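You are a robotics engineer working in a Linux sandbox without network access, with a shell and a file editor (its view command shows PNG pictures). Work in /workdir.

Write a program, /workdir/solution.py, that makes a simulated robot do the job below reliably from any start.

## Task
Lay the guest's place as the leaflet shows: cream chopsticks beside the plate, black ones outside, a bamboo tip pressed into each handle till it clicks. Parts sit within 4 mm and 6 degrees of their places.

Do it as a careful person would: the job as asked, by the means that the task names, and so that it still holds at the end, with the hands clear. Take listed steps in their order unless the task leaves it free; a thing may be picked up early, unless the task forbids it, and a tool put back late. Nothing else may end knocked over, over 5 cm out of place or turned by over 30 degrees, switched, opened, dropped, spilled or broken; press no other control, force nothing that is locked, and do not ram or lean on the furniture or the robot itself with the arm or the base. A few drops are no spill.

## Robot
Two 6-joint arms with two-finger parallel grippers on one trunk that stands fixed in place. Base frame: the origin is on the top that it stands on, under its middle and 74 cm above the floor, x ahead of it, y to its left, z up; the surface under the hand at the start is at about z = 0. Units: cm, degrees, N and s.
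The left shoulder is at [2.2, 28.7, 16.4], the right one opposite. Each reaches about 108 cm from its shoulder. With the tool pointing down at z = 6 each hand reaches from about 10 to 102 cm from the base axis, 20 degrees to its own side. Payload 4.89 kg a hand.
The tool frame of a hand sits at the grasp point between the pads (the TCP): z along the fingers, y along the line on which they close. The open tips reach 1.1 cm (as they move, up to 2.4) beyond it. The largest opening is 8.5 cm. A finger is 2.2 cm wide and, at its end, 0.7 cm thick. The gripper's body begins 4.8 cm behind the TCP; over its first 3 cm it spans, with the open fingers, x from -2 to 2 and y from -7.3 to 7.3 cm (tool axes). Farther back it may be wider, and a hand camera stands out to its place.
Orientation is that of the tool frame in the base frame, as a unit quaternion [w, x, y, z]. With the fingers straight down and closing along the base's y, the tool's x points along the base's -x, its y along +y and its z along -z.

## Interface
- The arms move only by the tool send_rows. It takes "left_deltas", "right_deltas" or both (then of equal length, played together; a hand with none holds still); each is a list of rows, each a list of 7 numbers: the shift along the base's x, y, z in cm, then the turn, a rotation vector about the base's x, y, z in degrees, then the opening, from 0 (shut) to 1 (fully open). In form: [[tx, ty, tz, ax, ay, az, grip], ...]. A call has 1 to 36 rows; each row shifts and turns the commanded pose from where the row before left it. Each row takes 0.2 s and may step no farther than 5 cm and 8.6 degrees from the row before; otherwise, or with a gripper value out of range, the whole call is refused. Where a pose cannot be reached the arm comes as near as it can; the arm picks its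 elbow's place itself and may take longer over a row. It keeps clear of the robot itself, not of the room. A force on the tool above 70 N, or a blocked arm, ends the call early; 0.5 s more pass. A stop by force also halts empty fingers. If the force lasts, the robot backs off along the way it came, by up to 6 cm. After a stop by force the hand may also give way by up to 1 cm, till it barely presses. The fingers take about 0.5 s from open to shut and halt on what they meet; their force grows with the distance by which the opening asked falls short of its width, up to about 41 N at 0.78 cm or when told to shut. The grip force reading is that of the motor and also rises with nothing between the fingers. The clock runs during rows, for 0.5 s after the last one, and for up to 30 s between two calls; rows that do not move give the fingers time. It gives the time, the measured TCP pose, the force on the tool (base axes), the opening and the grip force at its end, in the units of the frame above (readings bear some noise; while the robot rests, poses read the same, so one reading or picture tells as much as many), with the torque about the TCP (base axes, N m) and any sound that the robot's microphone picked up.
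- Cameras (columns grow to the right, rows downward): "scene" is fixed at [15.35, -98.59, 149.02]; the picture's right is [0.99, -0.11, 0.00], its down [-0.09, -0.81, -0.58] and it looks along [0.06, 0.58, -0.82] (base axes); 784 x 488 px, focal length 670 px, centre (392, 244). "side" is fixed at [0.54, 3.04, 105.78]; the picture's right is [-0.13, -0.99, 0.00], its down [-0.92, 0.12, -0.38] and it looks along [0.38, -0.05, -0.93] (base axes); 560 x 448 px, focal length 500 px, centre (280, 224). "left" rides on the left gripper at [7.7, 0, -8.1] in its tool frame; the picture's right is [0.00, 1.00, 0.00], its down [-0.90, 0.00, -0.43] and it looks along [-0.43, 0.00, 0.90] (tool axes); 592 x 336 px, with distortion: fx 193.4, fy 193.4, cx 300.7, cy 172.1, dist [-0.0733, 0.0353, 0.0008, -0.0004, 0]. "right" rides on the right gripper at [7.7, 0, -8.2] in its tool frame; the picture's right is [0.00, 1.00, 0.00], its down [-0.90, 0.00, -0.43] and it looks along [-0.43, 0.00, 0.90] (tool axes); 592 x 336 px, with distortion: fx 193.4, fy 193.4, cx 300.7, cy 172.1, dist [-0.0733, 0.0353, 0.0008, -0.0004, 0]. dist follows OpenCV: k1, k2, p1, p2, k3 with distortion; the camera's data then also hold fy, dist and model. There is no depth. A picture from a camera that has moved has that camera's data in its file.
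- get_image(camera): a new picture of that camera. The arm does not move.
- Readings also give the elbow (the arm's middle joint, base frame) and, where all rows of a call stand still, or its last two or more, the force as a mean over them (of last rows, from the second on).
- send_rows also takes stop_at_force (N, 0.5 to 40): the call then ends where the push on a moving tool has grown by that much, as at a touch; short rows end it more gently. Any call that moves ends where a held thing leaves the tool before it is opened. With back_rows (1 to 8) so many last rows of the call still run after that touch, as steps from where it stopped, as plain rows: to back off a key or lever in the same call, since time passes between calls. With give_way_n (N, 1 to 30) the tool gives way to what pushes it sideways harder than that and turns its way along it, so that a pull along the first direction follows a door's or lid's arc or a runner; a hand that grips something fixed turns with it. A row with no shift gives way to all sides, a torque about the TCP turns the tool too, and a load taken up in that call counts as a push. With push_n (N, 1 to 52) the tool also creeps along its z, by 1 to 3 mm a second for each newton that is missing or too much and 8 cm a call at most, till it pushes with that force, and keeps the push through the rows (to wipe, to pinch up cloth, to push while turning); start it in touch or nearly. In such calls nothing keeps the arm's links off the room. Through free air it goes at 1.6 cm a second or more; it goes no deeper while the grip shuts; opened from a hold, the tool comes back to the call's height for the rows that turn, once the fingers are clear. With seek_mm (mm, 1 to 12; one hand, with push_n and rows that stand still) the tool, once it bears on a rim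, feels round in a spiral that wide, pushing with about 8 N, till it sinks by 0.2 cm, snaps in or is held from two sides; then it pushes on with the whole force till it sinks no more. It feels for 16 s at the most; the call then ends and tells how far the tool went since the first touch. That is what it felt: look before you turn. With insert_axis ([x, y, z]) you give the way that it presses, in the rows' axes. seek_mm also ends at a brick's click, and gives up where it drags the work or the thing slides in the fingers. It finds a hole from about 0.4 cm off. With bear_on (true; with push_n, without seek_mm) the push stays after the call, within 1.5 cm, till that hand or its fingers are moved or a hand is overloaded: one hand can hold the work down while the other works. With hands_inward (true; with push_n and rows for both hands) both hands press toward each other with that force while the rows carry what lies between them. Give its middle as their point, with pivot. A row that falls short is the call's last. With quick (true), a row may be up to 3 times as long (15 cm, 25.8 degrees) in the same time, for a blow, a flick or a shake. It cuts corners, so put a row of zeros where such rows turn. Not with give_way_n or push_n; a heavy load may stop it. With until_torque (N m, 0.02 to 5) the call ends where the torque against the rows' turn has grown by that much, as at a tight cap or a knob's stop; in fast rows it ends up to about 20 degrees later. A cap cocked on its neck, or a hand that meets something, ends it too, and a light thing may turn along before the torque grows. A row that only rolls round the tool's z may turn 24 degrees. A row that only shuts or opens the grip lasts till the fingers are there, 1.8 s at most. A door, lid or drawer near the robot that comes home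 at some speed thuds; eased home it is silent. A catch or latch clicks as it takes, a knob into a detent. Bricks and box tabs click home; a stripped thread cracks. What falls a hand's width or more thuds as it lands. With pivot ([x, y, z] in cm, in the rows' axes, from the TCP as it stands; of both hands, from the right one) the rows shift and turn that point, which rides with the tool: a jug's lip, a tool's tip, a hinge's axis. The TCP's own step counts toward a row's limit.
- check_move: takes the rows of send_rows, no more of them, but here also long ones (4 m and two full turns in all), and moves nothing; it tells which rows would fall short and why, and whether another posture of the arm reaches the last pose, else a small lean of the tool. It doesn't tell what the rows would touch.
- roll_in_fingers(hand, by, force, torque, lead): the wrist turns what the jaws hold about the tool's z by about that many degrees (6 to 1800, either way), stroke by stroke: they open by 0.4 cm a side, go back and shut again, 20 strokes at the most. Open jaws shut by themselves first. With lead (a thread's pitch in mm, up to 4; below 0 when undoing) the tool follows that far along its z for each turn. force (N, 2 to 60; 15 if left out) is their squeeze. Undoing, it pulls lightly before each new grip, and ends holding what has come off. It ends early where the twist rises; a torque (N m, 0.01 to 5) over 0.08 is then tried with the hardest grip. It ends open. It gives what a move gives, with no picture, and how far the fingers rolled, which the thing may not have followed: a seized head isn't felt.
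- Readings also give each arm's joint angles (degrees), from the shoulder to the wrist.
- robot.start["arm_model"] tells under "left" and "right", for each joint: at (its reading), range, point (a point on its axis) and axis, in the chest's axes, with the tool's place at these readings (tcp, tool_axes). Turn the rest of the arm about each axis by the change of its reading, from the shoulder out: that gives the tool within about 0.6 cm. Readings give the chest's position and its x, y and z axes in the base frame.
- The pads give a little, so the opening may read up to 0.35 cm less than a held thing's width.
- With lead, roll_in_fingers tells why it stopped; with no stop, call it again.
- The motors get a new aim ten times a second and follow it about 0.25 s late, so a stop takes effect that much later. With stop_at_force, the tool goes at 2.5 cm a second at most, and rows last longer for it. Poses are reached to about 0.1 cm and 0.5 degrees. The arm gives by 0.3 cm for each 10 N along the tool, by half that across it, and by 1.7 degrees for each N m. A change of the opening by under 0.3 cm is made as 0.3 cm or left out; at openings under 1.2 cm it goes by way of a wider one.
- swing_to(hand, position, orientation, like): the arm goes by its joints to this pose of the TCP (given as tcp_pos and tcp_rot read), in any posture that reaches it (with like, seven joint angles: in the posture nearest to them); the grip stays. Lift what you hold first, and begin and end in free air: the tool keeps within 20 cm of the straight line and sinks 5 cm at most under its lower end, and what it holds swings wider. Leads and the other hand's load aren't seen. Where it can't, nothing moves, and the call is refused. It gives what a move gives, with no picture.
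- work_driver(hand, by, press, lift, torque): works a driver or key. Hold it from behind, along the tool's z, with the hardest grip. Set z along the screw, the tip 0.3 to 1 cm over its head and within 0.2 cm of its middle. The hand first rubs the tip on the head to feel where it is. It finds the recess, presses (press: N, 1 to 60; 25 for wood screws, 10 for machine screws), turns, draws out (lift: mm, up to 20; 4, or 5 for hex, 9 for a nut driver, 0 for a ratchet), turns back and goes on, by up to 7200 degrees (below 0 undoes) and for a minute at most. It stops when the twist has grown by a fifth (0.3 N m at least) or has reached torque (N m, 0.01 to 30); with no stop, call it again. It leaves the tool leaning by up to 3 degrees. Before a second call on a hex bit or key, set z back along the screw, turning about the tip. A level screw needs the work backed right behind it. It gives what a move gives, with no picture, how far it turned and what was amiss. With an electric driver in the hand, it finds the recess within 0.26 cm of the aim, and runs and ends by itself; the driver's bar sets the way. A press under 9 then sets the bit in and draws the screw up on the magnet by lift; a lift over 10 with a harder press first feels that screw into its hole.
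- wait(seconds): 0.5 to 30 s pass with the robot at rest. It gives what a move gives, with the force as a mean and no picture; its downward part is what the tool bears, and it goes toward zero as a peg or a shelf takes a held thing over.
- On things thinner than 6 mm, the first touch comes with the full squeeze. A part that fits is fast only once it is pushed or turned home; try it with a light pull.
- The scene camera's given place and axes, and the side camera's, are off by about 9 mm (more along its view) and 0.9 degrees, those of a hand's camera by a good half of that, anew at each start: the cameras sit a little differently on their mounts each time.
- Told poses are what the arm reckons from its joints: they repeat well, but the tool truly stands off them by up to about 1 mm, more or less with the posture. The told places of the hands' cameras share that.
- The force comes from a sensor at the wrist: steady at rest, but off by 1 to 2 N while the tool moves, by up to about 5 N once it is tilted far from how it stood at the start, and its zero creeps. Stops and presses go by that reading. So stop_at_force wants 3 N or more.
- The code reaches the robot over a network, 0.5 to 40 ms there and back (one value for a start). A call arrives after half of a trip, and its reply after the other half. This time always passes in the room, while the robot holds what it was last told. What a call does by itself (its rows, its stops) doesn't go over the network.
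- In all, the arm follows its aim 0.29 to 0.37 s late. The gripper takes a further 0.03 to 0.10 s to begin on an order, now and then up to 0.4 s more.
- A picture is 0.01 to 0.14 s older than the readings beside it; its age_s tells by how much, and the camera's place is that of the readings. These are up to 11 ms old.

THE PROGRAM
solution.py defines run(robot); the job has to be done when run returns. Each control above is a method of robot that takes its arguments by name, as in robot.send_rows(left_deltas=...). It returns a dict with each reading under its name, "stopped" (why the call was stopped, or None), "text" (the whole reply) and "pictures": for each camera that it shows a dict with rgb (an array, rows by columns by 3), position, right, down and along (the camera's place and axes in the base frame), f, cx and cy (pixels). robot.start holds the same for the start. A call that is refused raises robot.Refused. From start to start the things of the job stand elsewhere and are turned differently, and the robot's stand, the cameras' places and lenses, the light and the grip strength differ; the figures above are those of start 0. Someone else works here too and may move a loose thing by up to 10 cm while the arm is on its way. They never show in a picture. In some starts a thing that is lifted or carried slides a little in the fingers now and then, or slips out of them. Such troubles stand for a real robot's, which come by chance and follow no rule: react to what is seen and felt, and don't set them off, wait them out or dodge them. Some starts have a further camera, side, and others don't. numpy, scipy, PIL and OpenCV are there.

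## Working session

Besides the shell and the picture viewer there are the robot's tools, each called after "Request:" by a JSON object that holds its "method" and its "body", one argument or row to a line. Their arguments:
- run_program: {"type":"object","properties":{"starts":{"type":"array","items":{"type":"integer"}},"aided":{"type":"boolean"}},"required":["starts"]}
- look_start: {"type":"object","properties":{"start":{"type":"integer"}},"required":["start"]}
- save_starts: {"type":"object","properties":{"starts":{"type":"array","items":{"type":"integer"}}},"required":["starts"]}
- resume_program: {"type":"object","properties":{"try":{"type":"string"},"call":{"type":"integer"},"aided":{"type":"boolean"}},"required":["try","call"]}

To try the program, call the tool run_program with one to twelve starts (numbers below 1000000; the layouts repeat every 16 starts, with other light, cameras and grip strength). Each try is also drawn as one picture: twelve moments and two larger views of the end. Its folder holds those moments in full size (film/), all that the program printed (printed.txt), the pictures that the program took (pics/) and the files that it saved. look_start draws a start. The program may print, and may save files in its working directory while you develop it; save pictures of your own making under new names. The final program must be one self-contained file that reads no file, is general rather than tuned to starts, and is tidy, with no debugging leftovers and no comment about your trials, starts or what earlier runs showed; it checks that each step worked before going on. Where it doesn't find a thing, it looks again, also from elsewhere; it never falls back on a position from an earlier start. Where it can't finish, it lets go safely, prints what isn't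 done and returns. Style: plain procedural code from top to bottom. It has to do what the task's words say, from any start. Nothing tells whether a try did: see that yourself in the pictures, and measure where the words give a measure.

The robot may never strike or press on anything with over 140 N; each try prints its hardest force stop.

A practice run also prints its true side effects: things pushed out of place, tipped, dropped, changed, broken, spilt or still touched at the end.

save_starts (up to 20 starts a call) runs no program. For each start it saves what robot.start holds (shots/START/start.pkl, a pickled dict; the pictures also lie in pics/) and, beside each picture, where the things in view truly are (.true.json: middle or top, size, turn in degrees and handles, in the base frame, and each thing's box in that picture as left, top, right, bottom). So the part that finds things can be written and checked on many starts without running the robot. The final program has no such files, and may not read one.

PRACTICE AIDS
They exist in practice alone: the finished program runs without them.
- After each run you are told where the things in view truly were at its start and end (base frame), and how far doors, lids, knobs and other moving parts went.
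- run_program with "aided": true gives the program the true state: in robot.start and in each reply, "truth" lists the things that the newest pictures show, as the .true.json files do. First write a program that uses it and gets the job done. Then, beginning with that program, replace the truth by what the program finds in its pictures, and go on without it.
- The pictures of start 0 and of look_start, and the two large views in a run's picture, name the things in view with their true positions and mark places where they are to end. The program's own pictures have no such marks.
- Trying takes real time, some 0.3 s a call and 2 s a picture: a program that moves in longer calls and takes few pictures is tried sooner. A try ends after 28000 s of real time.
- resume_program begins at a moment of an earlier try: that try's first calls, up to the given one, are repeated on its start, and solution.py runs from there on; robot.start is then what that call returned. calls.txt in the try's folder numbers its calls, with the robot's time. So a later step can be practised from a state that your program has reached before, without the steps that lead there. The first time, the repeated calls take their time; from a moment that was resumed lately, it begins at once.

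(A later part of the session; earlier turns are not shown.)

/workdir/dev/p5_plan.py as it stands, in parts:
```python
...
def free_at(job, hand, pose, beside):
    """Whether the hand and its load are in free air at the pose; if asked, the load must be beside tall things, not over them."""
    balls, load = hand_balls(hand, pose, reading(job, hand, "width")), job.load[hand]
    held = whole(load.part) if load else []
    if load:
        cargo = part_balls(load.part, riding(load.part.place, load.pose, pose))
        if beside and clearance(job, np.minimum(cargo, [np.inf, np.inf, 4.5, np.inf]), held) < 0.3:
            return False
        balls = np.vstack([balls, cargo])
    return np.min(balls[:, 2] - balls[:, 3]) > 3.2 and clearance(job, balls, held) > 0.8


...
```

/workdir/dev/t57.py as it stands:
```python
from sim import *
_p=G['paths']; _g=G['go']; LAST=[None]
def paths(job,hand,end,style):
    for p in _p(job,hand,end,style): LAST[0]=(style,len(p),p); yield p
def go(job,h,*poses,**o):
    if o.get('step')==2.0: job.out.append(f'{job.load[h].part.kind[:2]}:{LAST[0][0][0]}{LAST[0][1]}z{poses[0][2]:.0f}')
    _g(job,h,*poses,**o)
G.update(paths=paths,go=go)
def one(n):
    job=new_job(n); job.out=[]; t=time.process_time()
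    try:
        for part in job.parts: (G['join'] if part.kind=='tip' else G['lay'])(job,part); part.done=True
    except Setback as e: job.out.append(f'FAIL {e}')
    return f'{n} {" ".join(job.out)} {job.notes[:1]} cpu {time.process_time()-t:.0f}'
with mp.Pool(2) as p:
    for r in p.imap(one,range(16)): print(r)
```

```bash
cd /workdir/runs; for s in 53 58; do echo "## $s"; grep -B6 "left the tool" 044_start$s/log.txt | grep -v "unreach\|\[v[0-9]" | cut -c1-190; done; echo; grep -h -A3 "take.*asked" 04[34]_*/log.txt | grep -c .; grep -h "sight rest moved" 04[34]_*/log.txt | awk -F'err' '{print $2}' | tr -d '[]' | awk '{ if ($3>0.15 || $3<-0.15 || $5>2 || $5<-2) print }' | head -30
```

```text
## 53
== lay chopstick rest [24.84 12.73  1.8  85.56  0.  ] t 615.0
   plan ('right', array([ 1.08,  0.  ,  2.32,  0.  , 25.  ,  0.  ]), 180)
     miss right ['go', 'travel'] [ 0.08 -0.03 -0.1   0.27  0.   -0.09]
     sight rest moved [-0.08 -0.03  0.    0.18  0.  ] err [ 0.05 -0.03 -0.1  -0.26  0.  ] clar [1.53]
     feel right ['take'] asked 3.99 went 3.98 aside [-0.03  0.05 -0.02] False [0.7 1.2 0.1]
  >> 637.9 right travel carry lay : stopped in row 7 (right hand): the held thing left the tool; the commanded pose is now the measured one [0.3 1.1 0.2] 0.0
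     miss right ['go', 'travel'] [-7.61 10.49  1.72 -2.31 -0.1  -0.1 ]
!! Setback the right hand did not arrive (stopped in row 7 (right hand): the held thing left the tool; the commanded pose is now the measured one)
--
   plan ('right', array([ -5.35,   0.  ,   2.15, 180.  ,  45.  ,   0.  ]), 180)
     miss right ['go', 'travel'] [ 0.08  0.05  0.11  0.18 -0.1   0.14]
     sight rest moved [ 0.25 -0.09  0.    1.96  0.  ] err [-0.37  0.01 -0.38 -0.02 -4.  ] clar [1.47]
     miss right ['go', 'take'] [ 0.12  0.02 -0.01 -0.29  0.    0.15]
     feel right ['take'] asked 3.99 went 3.95 aside [-0.03  0.05  0.05] False [-2.  -2.3  2.2]
  >> 875.2 right travel carry put_aside : stopped in row 7 (right hand): the held thing left the tool; the commanded pose is now the measured one [-1.9 -1.4  2.1] 0.0
     miss right ['go', 'travel'] [-16.28   9.44   1.86   2.88   0.18  -0.04]
!! Setback the right hand did not arrive (stopped in row 7 (right hand): the held thing left the tool; the commanded pose is now the measured one)
## 58
     miss right ['go', 'release'] [ 0.    0.09  0.04 -0.08 -0.51 -0.35]
== lay chopstick rest [40.65  5.01  1.9  89.95  0.  ] t 517.8
   plan ('right', array([ 1.08,  0.  ,  2.32,  0.  , 25.  ,  0.  ]), 180)
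     sight rest moved [0.04 0.02 0.   0.29 0.  ] err [-0.05  0.03  0.    0.24  0.  ] clar [1.59]
     feel right ['take'] asked 3.97 went 3.94 aside [ 0.03  0.04 -0.02] False [-0.9  1.  -0.5]
  >> 527.3 right carry lay : stopped in row 4 (right hand): the held thing left the tool; the commanded pose is now the measured one [-0.9  0.6 -0.8] 0.0
     miss right ['go', 'carry'] [-0.06 -0.02  0.    0.54  0.24  0.2 ]
!! Setback the right hand did not arrive (stopped in row 4 (right hand): the held thing left the tool; the commanded pose is now the measured one)
--
   plan ('right', array([ -0.31,   0.  ,   2.21, 180.  ,   8.  ,   0.  ]), 0)
     miss right ['go', 'travel'] [-0.13  0.08  0.06  0.01 -0.05 -0.13]
     sight rest moved [-0.02 -0.02  0.   -0.25  0.  ] err [ 0.02 -0.05  0.    0.51  0.  ] clar [1.39]
     feel right ['take'] asked 4.02 went 4.03 aside [-0.11  0.12  0.01] False [0.2 2.5 0.2]
  >> 622.8 right travel carry : stopped in row 6 (right hand): the held thing left the tool; the commanded pose is now the measured one [0.2 2.8 0. ] 0.0
     miss right ['go', 'travel'] [ 13.24 -38.96   4.36  -2.75   0.01   0.2 ]
!! no return the right hand did not arrive (stopped in row 6 (right hand): the held thing left the tool; the commanded pose is now the measured one)

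729
  0.16 -0.01  0.22  0.22 -1.07 clar 1.29
   0.68   0.2    0.26  -1.1  -91.   clar 0.85
   0.71  -0.15  -0.14  -0.41 -91.   clar 0.91
   0.69  -0.12  -0.16   0.17 -91.   clar 0.92
 -0.    0.09 -0.5   0.08  0.   clar 1.19
 -0.11  0.04 -0.56  0.66 -0.07 clar 1.14
 -0.06 -0.08 -0.2  -0.3  -2.   clar 1.46
 -0.03 -0.02 -0.2  -0.18 -2.   clar 1.43
   0.65  -0.17  -0.14  -0.17 -90.   clar 1.01
   0.52  -0.09  -0.14   0.06 -90.   clar 1.05
   0.67  -0.12  -0.17   0.68 -90.   clar 1.03
  -0.2    0.05   0.37  -1.55 -90.   clar 1.01
   0.59  -0.21  -0.01  -0.18 -90.   clar 0.93
   0.78  -0.16  -0.21  -0.73 -90.   clar 0.8
   0.7   -0.18   0.02  -0.38 -90.   clar 0.98
   1.01  -0.22  -0.12  -0.6  -90.   clar 0.97
   1.01  -0.19  -0.13  -0.53 -90.   clar 1.03
   0.79  -0.2    0.14  -0.49 -90.   clar 0.82
   0.19  -0.2    0.29  -0.34 -90.12 clar 0.81
  0.05  0.12 -0.24  0.38  0.   clar 1.57
  0.04  0.04 -0.26 -0.74  0.22 clar 1.2
 -0.07  0.11  0.28 -0.29 -2.88 clar 1.06
 -0.08  0.06 -0.24 -0.15 -5.   clar 1.31
  0.06  0.05 -0.23  0.12 -4.63 clar 1.4
 -0.02  0.07 -0.07  1.03 -4.   clar 1.24
  -0.01  -0.12  -0.12  -0.15 -12.16 clar 1.29
 -0.02  0.03  0.31 -0.42 -2.88 clar 1.11
   0.53  -0.17   0.11   0.45 -90.   clar 0.87
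   0.53  -0.14   0.15   0.55 -90.   clar 0.84
   0.74  -0.2   -0.18  -0.77 -90.03 clar 0.89
```

```bash
cd /workdir/dev; sed -i 's/\[np.inf, np.inf, 4.5, np.inf\]/[np.inf, np.inf, 5.0, np.inf]/' p5_plan.py; python3 t57.py | cut -c1-120; timeout 500 python3 sim2.py 160 220
```

```text
0 re:r4z10 cr:r3z8 cr:r3z8 bl:r3z8 bl:r3z8 ti:r3z6 ti:r3z6 ti:r3z6 ti:r3z6 cu:r3z8 pl:r3z10 [] cpu 7
1 re:r4z10 cr:r3z8 cr:r3z8 bl:r3z8 bl:r3z8 ti:r3z8 ti:r3z8 ti:r3z8 ti:r3z8 cu:r3z8 pl:s3z10 [] cpu 8
2 re:r4z10 cr:r3z8 cr:r3z8 bl:r3z8 bl:r3z8 ti:r3z6 ti:r3z6 ti:r3z6 ti:r3z6 cu:r3z8 pl:r3z10 [] cpu 7
3 re:r4z10 cr:r3z8 cr:r3z8 bl:r3z8 bl:r3z8 ti:r3z6 ti:r3z6 ti:r3z6 ti:r3z6 cu:r3z8 pl:r3z10 [] cpu 7
4 re:r4z10 cr:r3z8 cr:r3z8 bl:r3z8 bl:r3z8 ti:r3z6 ti:r3z6 ti:r3z6 ti:r3z6 cu:r3z8 pl:r3z10 [] cpu 6
5 re:r4z10 cr:r3z8 cr:r3z8 bl:r3z8 bl:r3z8 ti:r3z6 ti:r3z6 ti:r3z6 ti:r3z6 cu:r3z8 pl:r3z10 [] cpu 6
6 re:r4z10 cr:r3z8 cr:r3z8 bl:r3z8 bl:r3z8 ti:r3z6 ti:r3z6 ti:r3z6 ti:r3z6 cu:r3z8 pl:r4z8 [] cpu 6
7 re:r3z10 cr:r3z8 cr:r3z8 bl:r3z8 bl:r3z8 ti:r3z6 ti:r4z6 ti:r4z6 ti:r4z6 cu:r3z8 pl:r3z8 [] cpu 7
8 re:r4z10 cr:r3z8 cr:r3z8 bl:r3z8 bl:r3z8 ti:r3z6 ti:r3z6 ti:r3z6 ti:r3z6 cu:r3z8 pl:r3z8 [] cpu 6
9 re:r4z10 cr:r3z8 cr:r3z8 bl:r3z8 bl:r3z8 ti:r3z6 ti:r3z6 ti:r3z6 ti:r3z6 cu:r3z8 pl:r3z8 [] cpu 6
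10 re:r4z10 cr:r3z8 cr:r3z8 bl:r3z8 bl:r3z8 ti:r3z6 ti:r3z6 ti:r3z6 ti:r3z6 cu:r3z8 pl:r3z10 [] cpu 7
11 re:r4z10 cr:r3z8 cr:r3z8 bl:r3z8 bl:r3z8 ti:r3z6 ti:r3z6 ti:r3z6 ti:r3z6 cu:r3z8 pl:r3z10 [] cpu 6
12 re:r4z10 cr:r3z8 cr:r3z8 bl:r3z8 bl:r3z8 ti:r3z6 ti:r3z6 ti:r3z6 ti:r3z6 cu:r3z8 pl:r3z10 [] cpu 6
13 re:r4z10 cr:r3z8 cr:r3z8 bl:r3z8 bl:r3z8 ti:r3z6 ti:r3z6 ti:r3z6 ti:r3z6 cu:r3z8 pl:r3z8 [] cpu 6
14 re:r3z10 cr:r3z8 cr:r3z8 bl:r3z8 bl:r3z8 ti:r3z6 ti:r3z8 ti:r3z8 ti:r3z8 cu:r3z8 pl:r3z8 [] cpu 8
15 re:r4z10 cr:r3z8 cr:r3z8 bl:r3z8 bl:r3z8 ti:r3z8 ti:r3z6 ti:r3z6 ti:r3z6 cu:r3z8 pl:r3z10 [] cpu 6
175 FAIL board [  25.    4. -164.] rest0 [ 26.  41. -92.] 14 ['black handle 4: no hand can take the black handle 4'] []
59 of 60
```

```bash
cd /workdir/dev; cat mk.sh; ./mk.sh final; wc /workdir/solution.py; python -m pyflakes /workdir/solution.py 2>&1 | head; grep -n "print(\|open(\|pickle\|truth\|imwrite" /workdir/solution.py
```

```text
#!/bin/bash
cd /workdir/dev
case $1 in
 dbg) cat p[0-9]_*.py dbg.py > ../solution.py;;
 survey) cat p[0-9]_*.py dbg.py > ../solution.py; echo "STOP_AFTER_SURVEY = True" >> ../solution.py;;
 inj) cat p[0-9]_*.py dbg.py inj.py > ../solution.py;;
 final) cat p[0-9]_*.py > ../solution.py;;
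esac
python3 -m pyflakes ../solution.py 2>/dev/null; python3 -c "import ast;ast.parse(open('/workdir/solution.py').read())"; wc -l ../solution.py
1303 ../solution.py
 1303  8681 66036 /workdir/solution.py
python3.13: No module named pyflakes
1300:            print(f"Setback: {setback}.")
1303:    print("Not done: " + ", ".join(undone) + "." if undone else "The place is laid.")
```

```bash
sed -n 1,420p /workdir/solution.py
```

```text
"""Lay a guest's place: chopstick rest, handles, bamboo tips, cup and plate, in the leaflet's order.

A hand pose is [x, y, z, yaw, tilt, lean] (cm, degrees). At zero angles the fingers point down, close
along y, and the camera sits behind them, looking towards +x. Tilt turns the hand about the line on
which it closes (its top goes forward), lean turns it sideways.
The place of a thing is [x, y, z, yaw, slope]. Board points are (u, v, height), as the guest sees them.
"""
from contextlib import suppress
from itertools import islice
from types import SimpleNamespace

import cv2
import numpy as np
from scipy import ndimage
from scipy.optimize import least_squares
from scipy.spatial.transform import Rotation

HANDS = ("left", "right")
SIDE = {"left": 1, "right": -1}
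HOME = {"left": np.array([34.0, 35, 35, 0, 0, 0]), "right": np.array([30.0, -62, 30, 0, 0, 0])}
UP = np.array([0.0, 0.0, 1.0])
CAMERA = np.array([7.7, 0.0, -8.15])
JAWS = 8.5
FINGER_REACH = 2.43
FINGER_HALF = 1.1

BOARD_TOP = 1.0
BORDER_HALF = (16.36, 13.385)
PLATE_SPOT, PLATE_RING = (-7.76, -4.79), 7.3
CUP_SPOT, CUP_RING = (-7.76, 8.18), 3.01
REST_SPOT, FRAME_HALF, FRAME_TOP = (8.2, 5.47), (6.415, 1.337), 0.285
LANES = (3.7, 6.3, 10.1, 12.7)
DASH_V, BUTT_V = -10.77, -10.5

ORIGIN = np.zeros(5)
STICK_SLOPE = 4.1
SEATED = 11.15
ENTERED = SEATED + 1.0
JOINING_HEIGHT = 2.15
TOLERANCE = 0.24
ROUNDS = 14
# Places for a hand's camera, sweep by sweep: ahead of the board's middle, out to the hand's side, height and yaw.
SWEEPS = ([(2, out, 30, 90) for out in (3, 13, 23, 33, 43)],
          [(ahead, out, 30, 0) for out in (7, 21, 35) for ahead in (-3, 8)],
          [(7, out, 25, 90) for out in (8, 18, 28, 38, 48)])
HANDLES = ("cream", "black")
STICKS = (*HANDLES, "tip")

# Half length, half width, half height and the radius of the rounding.
SHAPES = {"rest": (6.2, 1.1, 0.9, 0.0), "cream": (8.25, 0.45, 0.45, 0.0), "black": (8.25, 0.45, 0.45, 0.0),
          "tip": (4.33, 0.3, 0.3, 0.0), "cup": (0.0, 0.0, 2.6, 2.8), "plate": (0.0, 0.0, 1.2, 7.0)}
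# The height of a part's middle on its tray, the jaws' opening round it and their width when they hold it.
STORED = {"rest": 1.4, "cream": 2.2, "black": 2.2, "tip": 2.0, "cup": 3.1, "plate": 1.7}
OPENING = {"rest": 3.2, "cream": 1.45, "black": 1.45, "tip": 1.35, "cup": 8.5, "plate": 1.6}
GRIPPED = {"rest": 2.2, "cream": 0.9, "black": 0.9, "tip": 0.55, "cup": 5.5, "plate": 0.5}
# The evidence from which on a thing counts as found.
SURE = {"rest": 0.7, "cream": 0.7, "black": 0.5, "tip": 0.85, "cup": 0.8, "plate": 0.7}
RIMS = {"cup": (2.83, 2.49), "plate": (7.0,)}
# How far below its top a thing's rounded edges show.
ROUNDING = {"rest": 0.12, "cream": 0.13, "black": 0.13, "tip": 0.0, "cup": 0.07, "plate": 0.33}
FERRULE = 6.85
# Where a handle's colour is seen to end at its ferrule (along, height), and how many points stand for that edge.
FERRULE_EDGES = {"cream": (6.79, 0.57, 14), "black": (6.87, 0.37, 4)}
TIP_RADII = ((-3.12, -3.08, 4.3), (0.215, 0.29, 0.16))
NOTCH_EDGES = (1.11, 2.69, 3.71, 5.29)
REST_PROFILE = ((0.3, 0.9), (0.8, 0.9), (1.9, 0.1), (3.0, 0.9), (3.4, 0.9), (4.5, 0.1), (5.6, 0.9))

# Colours, as logarithms against the table's grey: red and blue over green, their spread, and the
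# brightness at which a likeness begins and at which it is full.
COLOURS = {"rest": (-0.19, -0.09, 0.15, -1.4, -0.6), "cream": (0.05, -0.08, 0.17, -0.5, 0.5),
           "black": (0.0, 0.0, 0.14, 0.5, -0.7), "tip": (0.14, -0.33, 0.2, -0.9, -0.1),
           "cup": (0.03, -0.09, 0.17, -0.9, 0.3), "plate": (0.03, -0.09, 0.17, -0.9, 0.3),
           "board": (1.4, -0.1, 0.8, -3.0, -2.5)}

# What a fit to the gold lines may change of the board's place (5 numbers) and the camera's mount (6).
FREE_BOARD = np.eye(11)[[0, 1, 3]]
FREE_BOTH = np.vstack([FREE_BOARD, np.eye(11)[5:]])
FREE_CAMERA = 0.1 * np.eye(11)[5:]
PROFILE = np.arange(-18, 18.01, 0.25)
CELL = 0.25
GROUND = np.stack(np.meshgrid(np.arange(0, 72, CELL), np.arange(-66, 66, CELL), [0.0], indexing="ij"), -1)[:, :, 0]


class Setback(Exception):
    """Something is not as expected: the hands let go and the table is looked over again."""


# ---------------------------------------------------------------- geometry

def wrap(angle, period=360.0):
    return (angle + period / 2) % period - period / 2


def heading(yaw, slope=0.0):
    yaw, slope = np.radians([yaw, slope])
    return np.array([np.cos(yaw) * np.cos(slope), np.sin(yaw) * np.cos(slope), np.sin(slope)])


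def bearing(vector):
    return np.degrees(np.arctan2(vector[1], vector[0]))


def thing_axes(place):
    """Columns: along the thing, to its left, up."""
    along, left = heading(place[3], place[4]), heading(place[3] + 90)
    return np.column_stack([along, left, np.cross(along, left)])


def to_base(place, points):
    return np.asarray(points, float) @ thing_axes(place).T + place[:3]


def to_thing(place, points):
    return (np.asarray(points, float) - place[:3]) @ thing_axes(place)


def tool_axes(pose):
    return Rotation.from_euler("ZYX", pose[3:], degrees=True).as_matrix() * [-1, 1, -1]


def pose_of(position, axes):
    return np.r_[position, Rotation.from_matrix(axes * [-1, 1, -1]).as_euler("ZYX", degrees=True)]


def carried(pose, start, end):
    """The hand pose that brings a thing, held at that pose, from one place to another."""
    return pose_of(to_base(end, to_thing(start, pose[:3])), thing_axes(end) @ thing_axes(start).T @ tool_axes(pose))


def riding(place, start, end):
    """Where a held thing is once the hand has gone from one pose to another."""
    turn = tool_axes(end) @ tool_axes(start).T
    along = turn @ thing_axes(place)[:, 0]
    return np.r_[end[:3] + turn @ (place[:3] - start[:3]), bearing(along), np.degrees(np.arcsin(along[2]))]


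def moved(pose, shift):
    return np.r_[pose[:3] + shift, pose[3:]]


def backed(pose, distance):
    return moved(pose, -distance * tool_axes(pose)[:, 2])


def displaced(place, along=0.0, left=0.0, up=0.0, yaw=0.0, slope=0.0):
    return np.r_[to_base(place, [along, left, up]), place[3] + yaw, place[4] + slope]


def turned_about(place):
    return np.r_[place[:3], place[3] + 180, -place[4]]


def camera_pose(point, yaw, tilt):
    """The pose that has the hand's camera at the point."""
    pose = np.r_[point, yaw, tilt, 0.0]
    return moved(pose, -tool_axes(pose) @ CAMERA)


# ---------------------------------------------------------------- motion

def reading(job, hand, name):
    return np.array(job.reply[f"{hand}_{name}"], float)


def measured_pose(job, hand):
    w, x, y, z = reading(job, hand, "tcp_rot")
    return unwound(hand, pose_of(reading(job, hand, "tcp_pos"), Rotation.from_quat([x, y, z, w]).as_matrix()))


def shoulder(hand):
    return np.array([6.0, 42.0 * SIDE[hand], 16.4])


def arm_heading(hand, pose):
    """The direction in which the arm stretches from its base for this pose."""
    wrist = backed(pose, 24.2)[:3] - shoulder(hand)
    return bearing(wrist) + SIDE[hand] * np.degrees(np.arcsin(min(1.0, 13.4 / np.hypot(*wrist[:2]))))


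def wrist_joints(hand, pose):
    """The arm's last three joints, from the hand inwards."""
    sideways = heading(arm_heading(hand, pose) + 90)
    link = np.cross(tool_axes(pose)[:, 2], sideways)
    return np.cumsum([backed(pose, 24.2)[:3], -10.0 * link / np.linalg.norm(link), 12.7 * SIDE[hand] * sideways], 0)


def unwound(hand, pose):
    """The same pose, with the yaw that the last joint reaches without passing its stop."""
    middle = arm_heading(hand, pose)
    return np.r_[pose[:3], middle + wrap(pose[3] - middle), pose[4:]]


def rows_through(start, poses, grip, step, turn):
    rows = []
    for pose in poses:
        change = pose - start
        count = max(1, int(np.ceil(max(np.linalg.norm(change[:3]) / step, np.linalg.norm(change[3:]) / turn))))
        for k in range(count):
            before, after = (tool_axes(start + change * j / count) for j in (k, k + 1))
            rows.append([*change[:3] / count, *Rotation.from_matrix(after @ before.T).as_rotvec(degrees=True), grip])
        start = pose
    return [[float(value) for value in row] for row in rows]


def send(job, hand, rows, **options):
    """Plays the rows. True if they were cut short."""
    try:
        job.reply = job.robot.send_rows(**{f"{hand}_deltas": rows}, **options)
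    except job.robot.Refused as refusal:
        raise Setback(f"a move of the {hand} hand was refused") from refusal
    job.heard_click |= "snap" in job.reply["text"] or "click" in job.reply["text"]
    if job.reply["stopped"]:
        job.aim = {each: measured_pose(job, each) for each in HANDS}
    return bool(job.reply["stopped"])


def go(job, hand, *poses, step=4.0, turn=7.0, **options):
    """Moves through the poses in free air."""
    poses = [unwound(hand, pose) for pose in poses]
    rows = rows_through(job.aim[hand], poses, job.grip[hand], step, turn)
    stopped = any(send(job, hand, rows[k:k + 36], **options) for k in range(0, len(rows), 36))
    job.aim[hand] = measured_pose(job, hand)
    miss = job.aim[hand] - poses[-1]
    if stopped or np.linalg.norm(miss[:3]) > 0.7 or np.abs(miss[3:]).max() > 3:
        raise Setback(f"the {hand} hand did not arrive ({job.reply['stopped'] or 'it fell short'})")
    job.aim[hand] = poses[-1] + miss / 2


def feel(job, hand, shift, force, step=0.1):
    """Shifts the hand slowly, till the push on it has grown by the force. True at such a touch."""
    rows = rows_through(job.aim[hand], [moved(job.aim[hand], shift)], job.grip[hand], max(step, np.linalg.norm(shift) / 35), 1)
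    touched = send(job, hand, rows, stop_at_force=force)
    job.aim[hand] = measured_pose(job, hand)
    return touched


def set_jaws(job, hand, width):
    if job.grip[hand] != width / JAWS:
        job.grip[hand] = width / JAWS
        send(job, hand, [[0.0] * 6 + [job.grip[hand]]])


def reachable(job, *legs):
    """Whether the arms can follow these legs (each a hand and its path) one after the other, and keep clear of each other."""
    at, rows = dict(job.aim), {hand: [] for hand, _ in legs}
    for mover, path in legs:
        path = [unwound(mover, pose) for pose in path]
        steps = rows_through(at[mover], path, job.grip[mover], 100.0, 60.0)
        at[mover] = path[-1]
        for hand in rows:
            rows[hand] += steps if hand == mover else [[0.0] * 6 + [job.grip[hand]]] * len(steps)
    try:
        return "every row is in reach" in job.robot.check_move(**{f"{hand}_deltas": rows[hand] for hand in rows})["text"]
    except job.robot.Refused:
        return False


# ---------------------------------------------------------------- cameras

def look(job, hand):
    """A picture from the hand's camera, placed by the hand's own pose so that the two agree."""
    job.reply = {**job.reply, **job.robot.get_image(camera=hand)}
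    picture, pose = job.reply["pictures"][hand], measured_pose(job, hand)
    view = SimpleNamespace(hand=hand, rgb=picture["rgb"].astype(np.float32), grey=job.grey[hand], layers={}, tcp=pose[:3],
                           told_at=pose[:3] + tool_axes(pose) @ CAMERA, jaws=float(reading(job, hand, "width")),
                           told_axes=Rotation.from_matrix([picture["right"], picture["down"], picture["along"]]).as_matrix(),
                           focal=np.array([picture["f"], picture.get("fy", picture["f"])]),
                           centre=np.array([picture["cx"], picture["cy"]]), dist=picture.get("dist", np.zeros(5)),
                           screen=hand_balls(other(hand), job.aim[other(hand)], reading(job, other(hand), "width")))
    return mounted(view, job.mount[hand])


def mounted(view, mount):
    """The view, corrected for how the camera sits on its mount (shift and turn in its own axes)."""
    view.at = view.told_at + mount[:3] @ view.told_axes
    view.axes = Rotation.from_rotvec(mount[3:], degrees=True).as_matrix() @ view.told_axes
    return view


def project(view, points):
    local = (points - view.at) @ view.axes.T
    depth = np.maximum(local[..., 2], 0.1)
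    x, y = np.clip(local[..., 0] / depth, -2.2, 2.2), np.clip(local[..., 1] / depth, -2.2, 2.2)
    k1, k2, p1, p2, k3 = view.dist
    r2 = x * x + y * y
    radial = 1 + r2 * (k1 + r2 * (k2 + r2 * k3))
    bent = [x * radial + 2 * p1 * x * y + p2 * (r2 + 2 * x * x), y * radial + p1 * (r2 + 2 * y * y) + 2 * p2 * x * y]
    return np.stack(bent, -1) * view.focal + view.centre


def sample(image, pixels):
    flat = pixels.reshape(len(pixels), -1, 2).astype(np.float32)
    values = cv2.remap(image, flat, None, cv2.INTER_LINEAR, borderMode=cv2.BORDER_REPLICATE)
    return values.reshape(pixels.shape[:-1] + image.shape[2:]).astype(np.float32)


def in_sight(view, points):
    """Which points fall in the part of the picture that the gripper leaves free."""
    column, row = np.moveaxis(project(view, points), -1, 0)
    local = (points - view.at) @ view.axes.T
    inside = (local[..., 2] > 4) & (np.abs(column - 296) < 288) & (np.abs(row - 154) < 146)
    aside = np.abs(column - project(view, view.tcp)[0])
    gap = 7.6 * view.jaws - 2
    return inside & ~((row > 192) & (aside > gap) & (aside < gap + 45 + 1.9 * np.maximum(row - 225, 0)))


def screened(view, points):
    """Which points the other hand hides."""
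    rays, balls = points - view.at, view.screen[:, :3] - view.at
    share = np.clip(rays @ balls.T / np.sum(rays ** 2, 1, keepdims=True), 0, 1)
    return np.any(np.linalg.norm(share[..., None] * rays[:, None] - balls, axis=2) < view.screen[:, 3] + 0.3, axis=1)


def crossings(view, points, tangents):
    """The pixels of points on lines, and the lines' normals in the picture (to their right, seen from above)."""
    pixels = project(view, points)
    along = project(view, points + 0.05 * tangents) - pixels
    return pixels, along[:, ::-1] * [-1, 1] / (np.linalg.norm(along, axis=1, keepdims=True) + 1e-9)


def profiles(image, pixels, normals):
    """Samples the image across lines, at the PROFILE steps."""
    across = pixels[:, None] + PROFILE[:, None] * normals[:, None]
    return np.mean([sample(image, across + k * normals[:, None, ::-1] * [-1, 1]) for k in (-1.5, -0.5, 0.5, 1.5)], 0)


def peaks(response, reach):
    """Where each profile's response peaks within the reach, and how high; zero if it only rises to an end."""
    near = np.abs(PROFILE) <= reach + 0.25
    response = response[:, near]
    best = response[:, 1:-1].argmax(1) + 1
    before, top, after = (response[np.arange(len(best)), best + k] for k in (-1, 0, 1))
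    between = np.clip(0.5 * (before - after) / np.minimum(before - 2 * top + after, -1e-9), -1, 1)
    return PROFILE[near][best] + between / 4, np.where((top >= before) & (top >= after), top, 0.0)


def softened(errors, scale):
    """The errors, with the large ones scaled down so that outliers do not pull a fit."""
    return np.sign(errors) * scale * np.sqrt(np.log1p((errors / scale) ** 2))


# ---------------------------------------------------------------- the board

def gold_lines(covered):
    """Points on the board's gold lines, with the lines' directions, but for those that parts cover."""
    lines = [([u, DASH_V, 0], [1, 0, 0]) for u in LANES if "cream" not in covered]
    for kind, (u, v), radius in (("plate", PLATE_SPOT, PLATE_RING), ("cup", CUP_SPOT, CUP_RING)):
        if kind not in covered:
            lines += [(heading(angle) * radius + [u, v, 0], heading(angle + 90)) for angle in np.arange(0, 360, 45 / radius)]
    boxes = [((0, 0), BORDER_HALF, 0.0)] + ([] if "rest" in covered else [(REST_SPOT, FRAME_HALF, FRAME_TOP)])
    for (u, v), (a, b), z in boxes:
        for side in (-1, 1):
            lines += [([u + t, v + side * b, z], [1, 0, 0]) for t in np.arange(0.7 - a, a - 0.6, 0.6)]
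            lines += [([u + side * a, v + t, z], [0, 1, 0]) for t in np.arange(0.7 - b, b - 0.6, 0.6)]
    return np.array(lines, float).transpose(1, 0, 2)


def trace_lines(view, board, lines, reach):
    """The line points that show in the view, with the pixels where they do and their normals."""
    points = to_base(board, lines[0])
    pixels, normals = crossings(view, points, lines[1] @ thing_axes(board).T)
    gold = profiles(view.rgb[..., 1] - view.rgb[..., 2], pixels, normals)
    offsets, strength = peaks(-ndimage.gaussian_filter1d(gold, 6.0, axis=1, order=2) * 36, reach)
    seen = in_sight(view, points)
    seen &= strength > max(1.5, 0.3 * np.percentile(strength[seen], 75) if seen.any() else 0)
    return lines[0][seen], (pixels + offsets[:, None] * normals)[seen], normals[seen]


def fit_board(views, board, mount, covered, free, reaches=(6, 3, 1.5)):
    """Fits the board's place and the camera's mount, as far as they are free, to the gold lines.

    Also gives how many of the lines' points agree.
    """
    lines, state = gold_lines(covered), np.r_[board, mount]

    def misfit(change):
        trial = state + change @ free
        errors = [np.sum((project(mounted(view, trial[5:]), to_base(trial[:5], points)) - pixels) * normals, 1)
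                  for view, (points, pixels, normals) in zip(views, traces)]
        return np.r_[softened(np.concatenate(errors), reach / 5), 0.3 * change]

    for reach in reaches:
        traces = [trace_lines(mounted(view, state[5:]), state[:5], lines, reach) for view in views]
        fit = least_squares(misfit, np.zeros(len(free)))
        state = state + fit.x @ free
    for view in views:
        mounted(view, state[5:])
    return state[:5], state[5:], int(np.sum(np.abs(fit.fun[:-len(free)]) < 0.35))


# ---------------------------------------------------------------- the things

def layers(view, kind):
    """For each pixel, from 0 to 255, how much its colour is that of the kind of thing; then its colour."""
    if kind not in view.layers:
        red, green, blue = np.moveaxis(np.log((cv2.GaussianBlur(view.rgb, (0, 0), 0.6) + 8) / (view.grey + 8)), -1, 0)
        redness, blueness, spread, faint, full = COLOURS[kind]
        tint = np.hypot(red - green - redness, blue - green - blueness) / spread
        likeness = np.clip((green - faint) / (full - faint), 0, 1) / (1 + tint ** 4)
        if kind == "rest":  # its glaze flares white, where the board's flares pink
            likeness = np.maximum(likeness, np.clip((view.rgb.min(2) - 170) / 70, 0, 1) * (view.rgb[..., 1] > view.rgb[..., 0] - 10))
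        view.layers[kind] = np.dstack([255 * likeness, view.rgb]).astype(np.uint8)
    return view.layers[kind]


def outline(kind, eye):
    """A thing's edges as seen from the eye, in its own frame.

    Gives points, the edges' directions (anticlockwise round the thing) and weights: 1 where the thing's
    colour ends at a side, 3 where it does at an end, 0 on other edges.
    """
    length, width, height, radius = SHAPES[kind]
    edges = []
    for angle in range(0, 360, 8) if radius else ():
        bare = kind == "plate" or heading(angle) @ eye < radius + 0.15 * eye[2]
        edges += [(*(heading(angle) * r + height * UP), *heading(angle + 90), bare and r == RIMS[kind][0]) for r in RIMS[kind]]
    for side in () if radius else (-1, 1):
        forth, over = (-side, 0, 0), (0, side, 0)
        if kind == "tip":
            flank = side * np.array([eye[2], -eye[1]]) / np.hypot(eye[1], eye[2])
```

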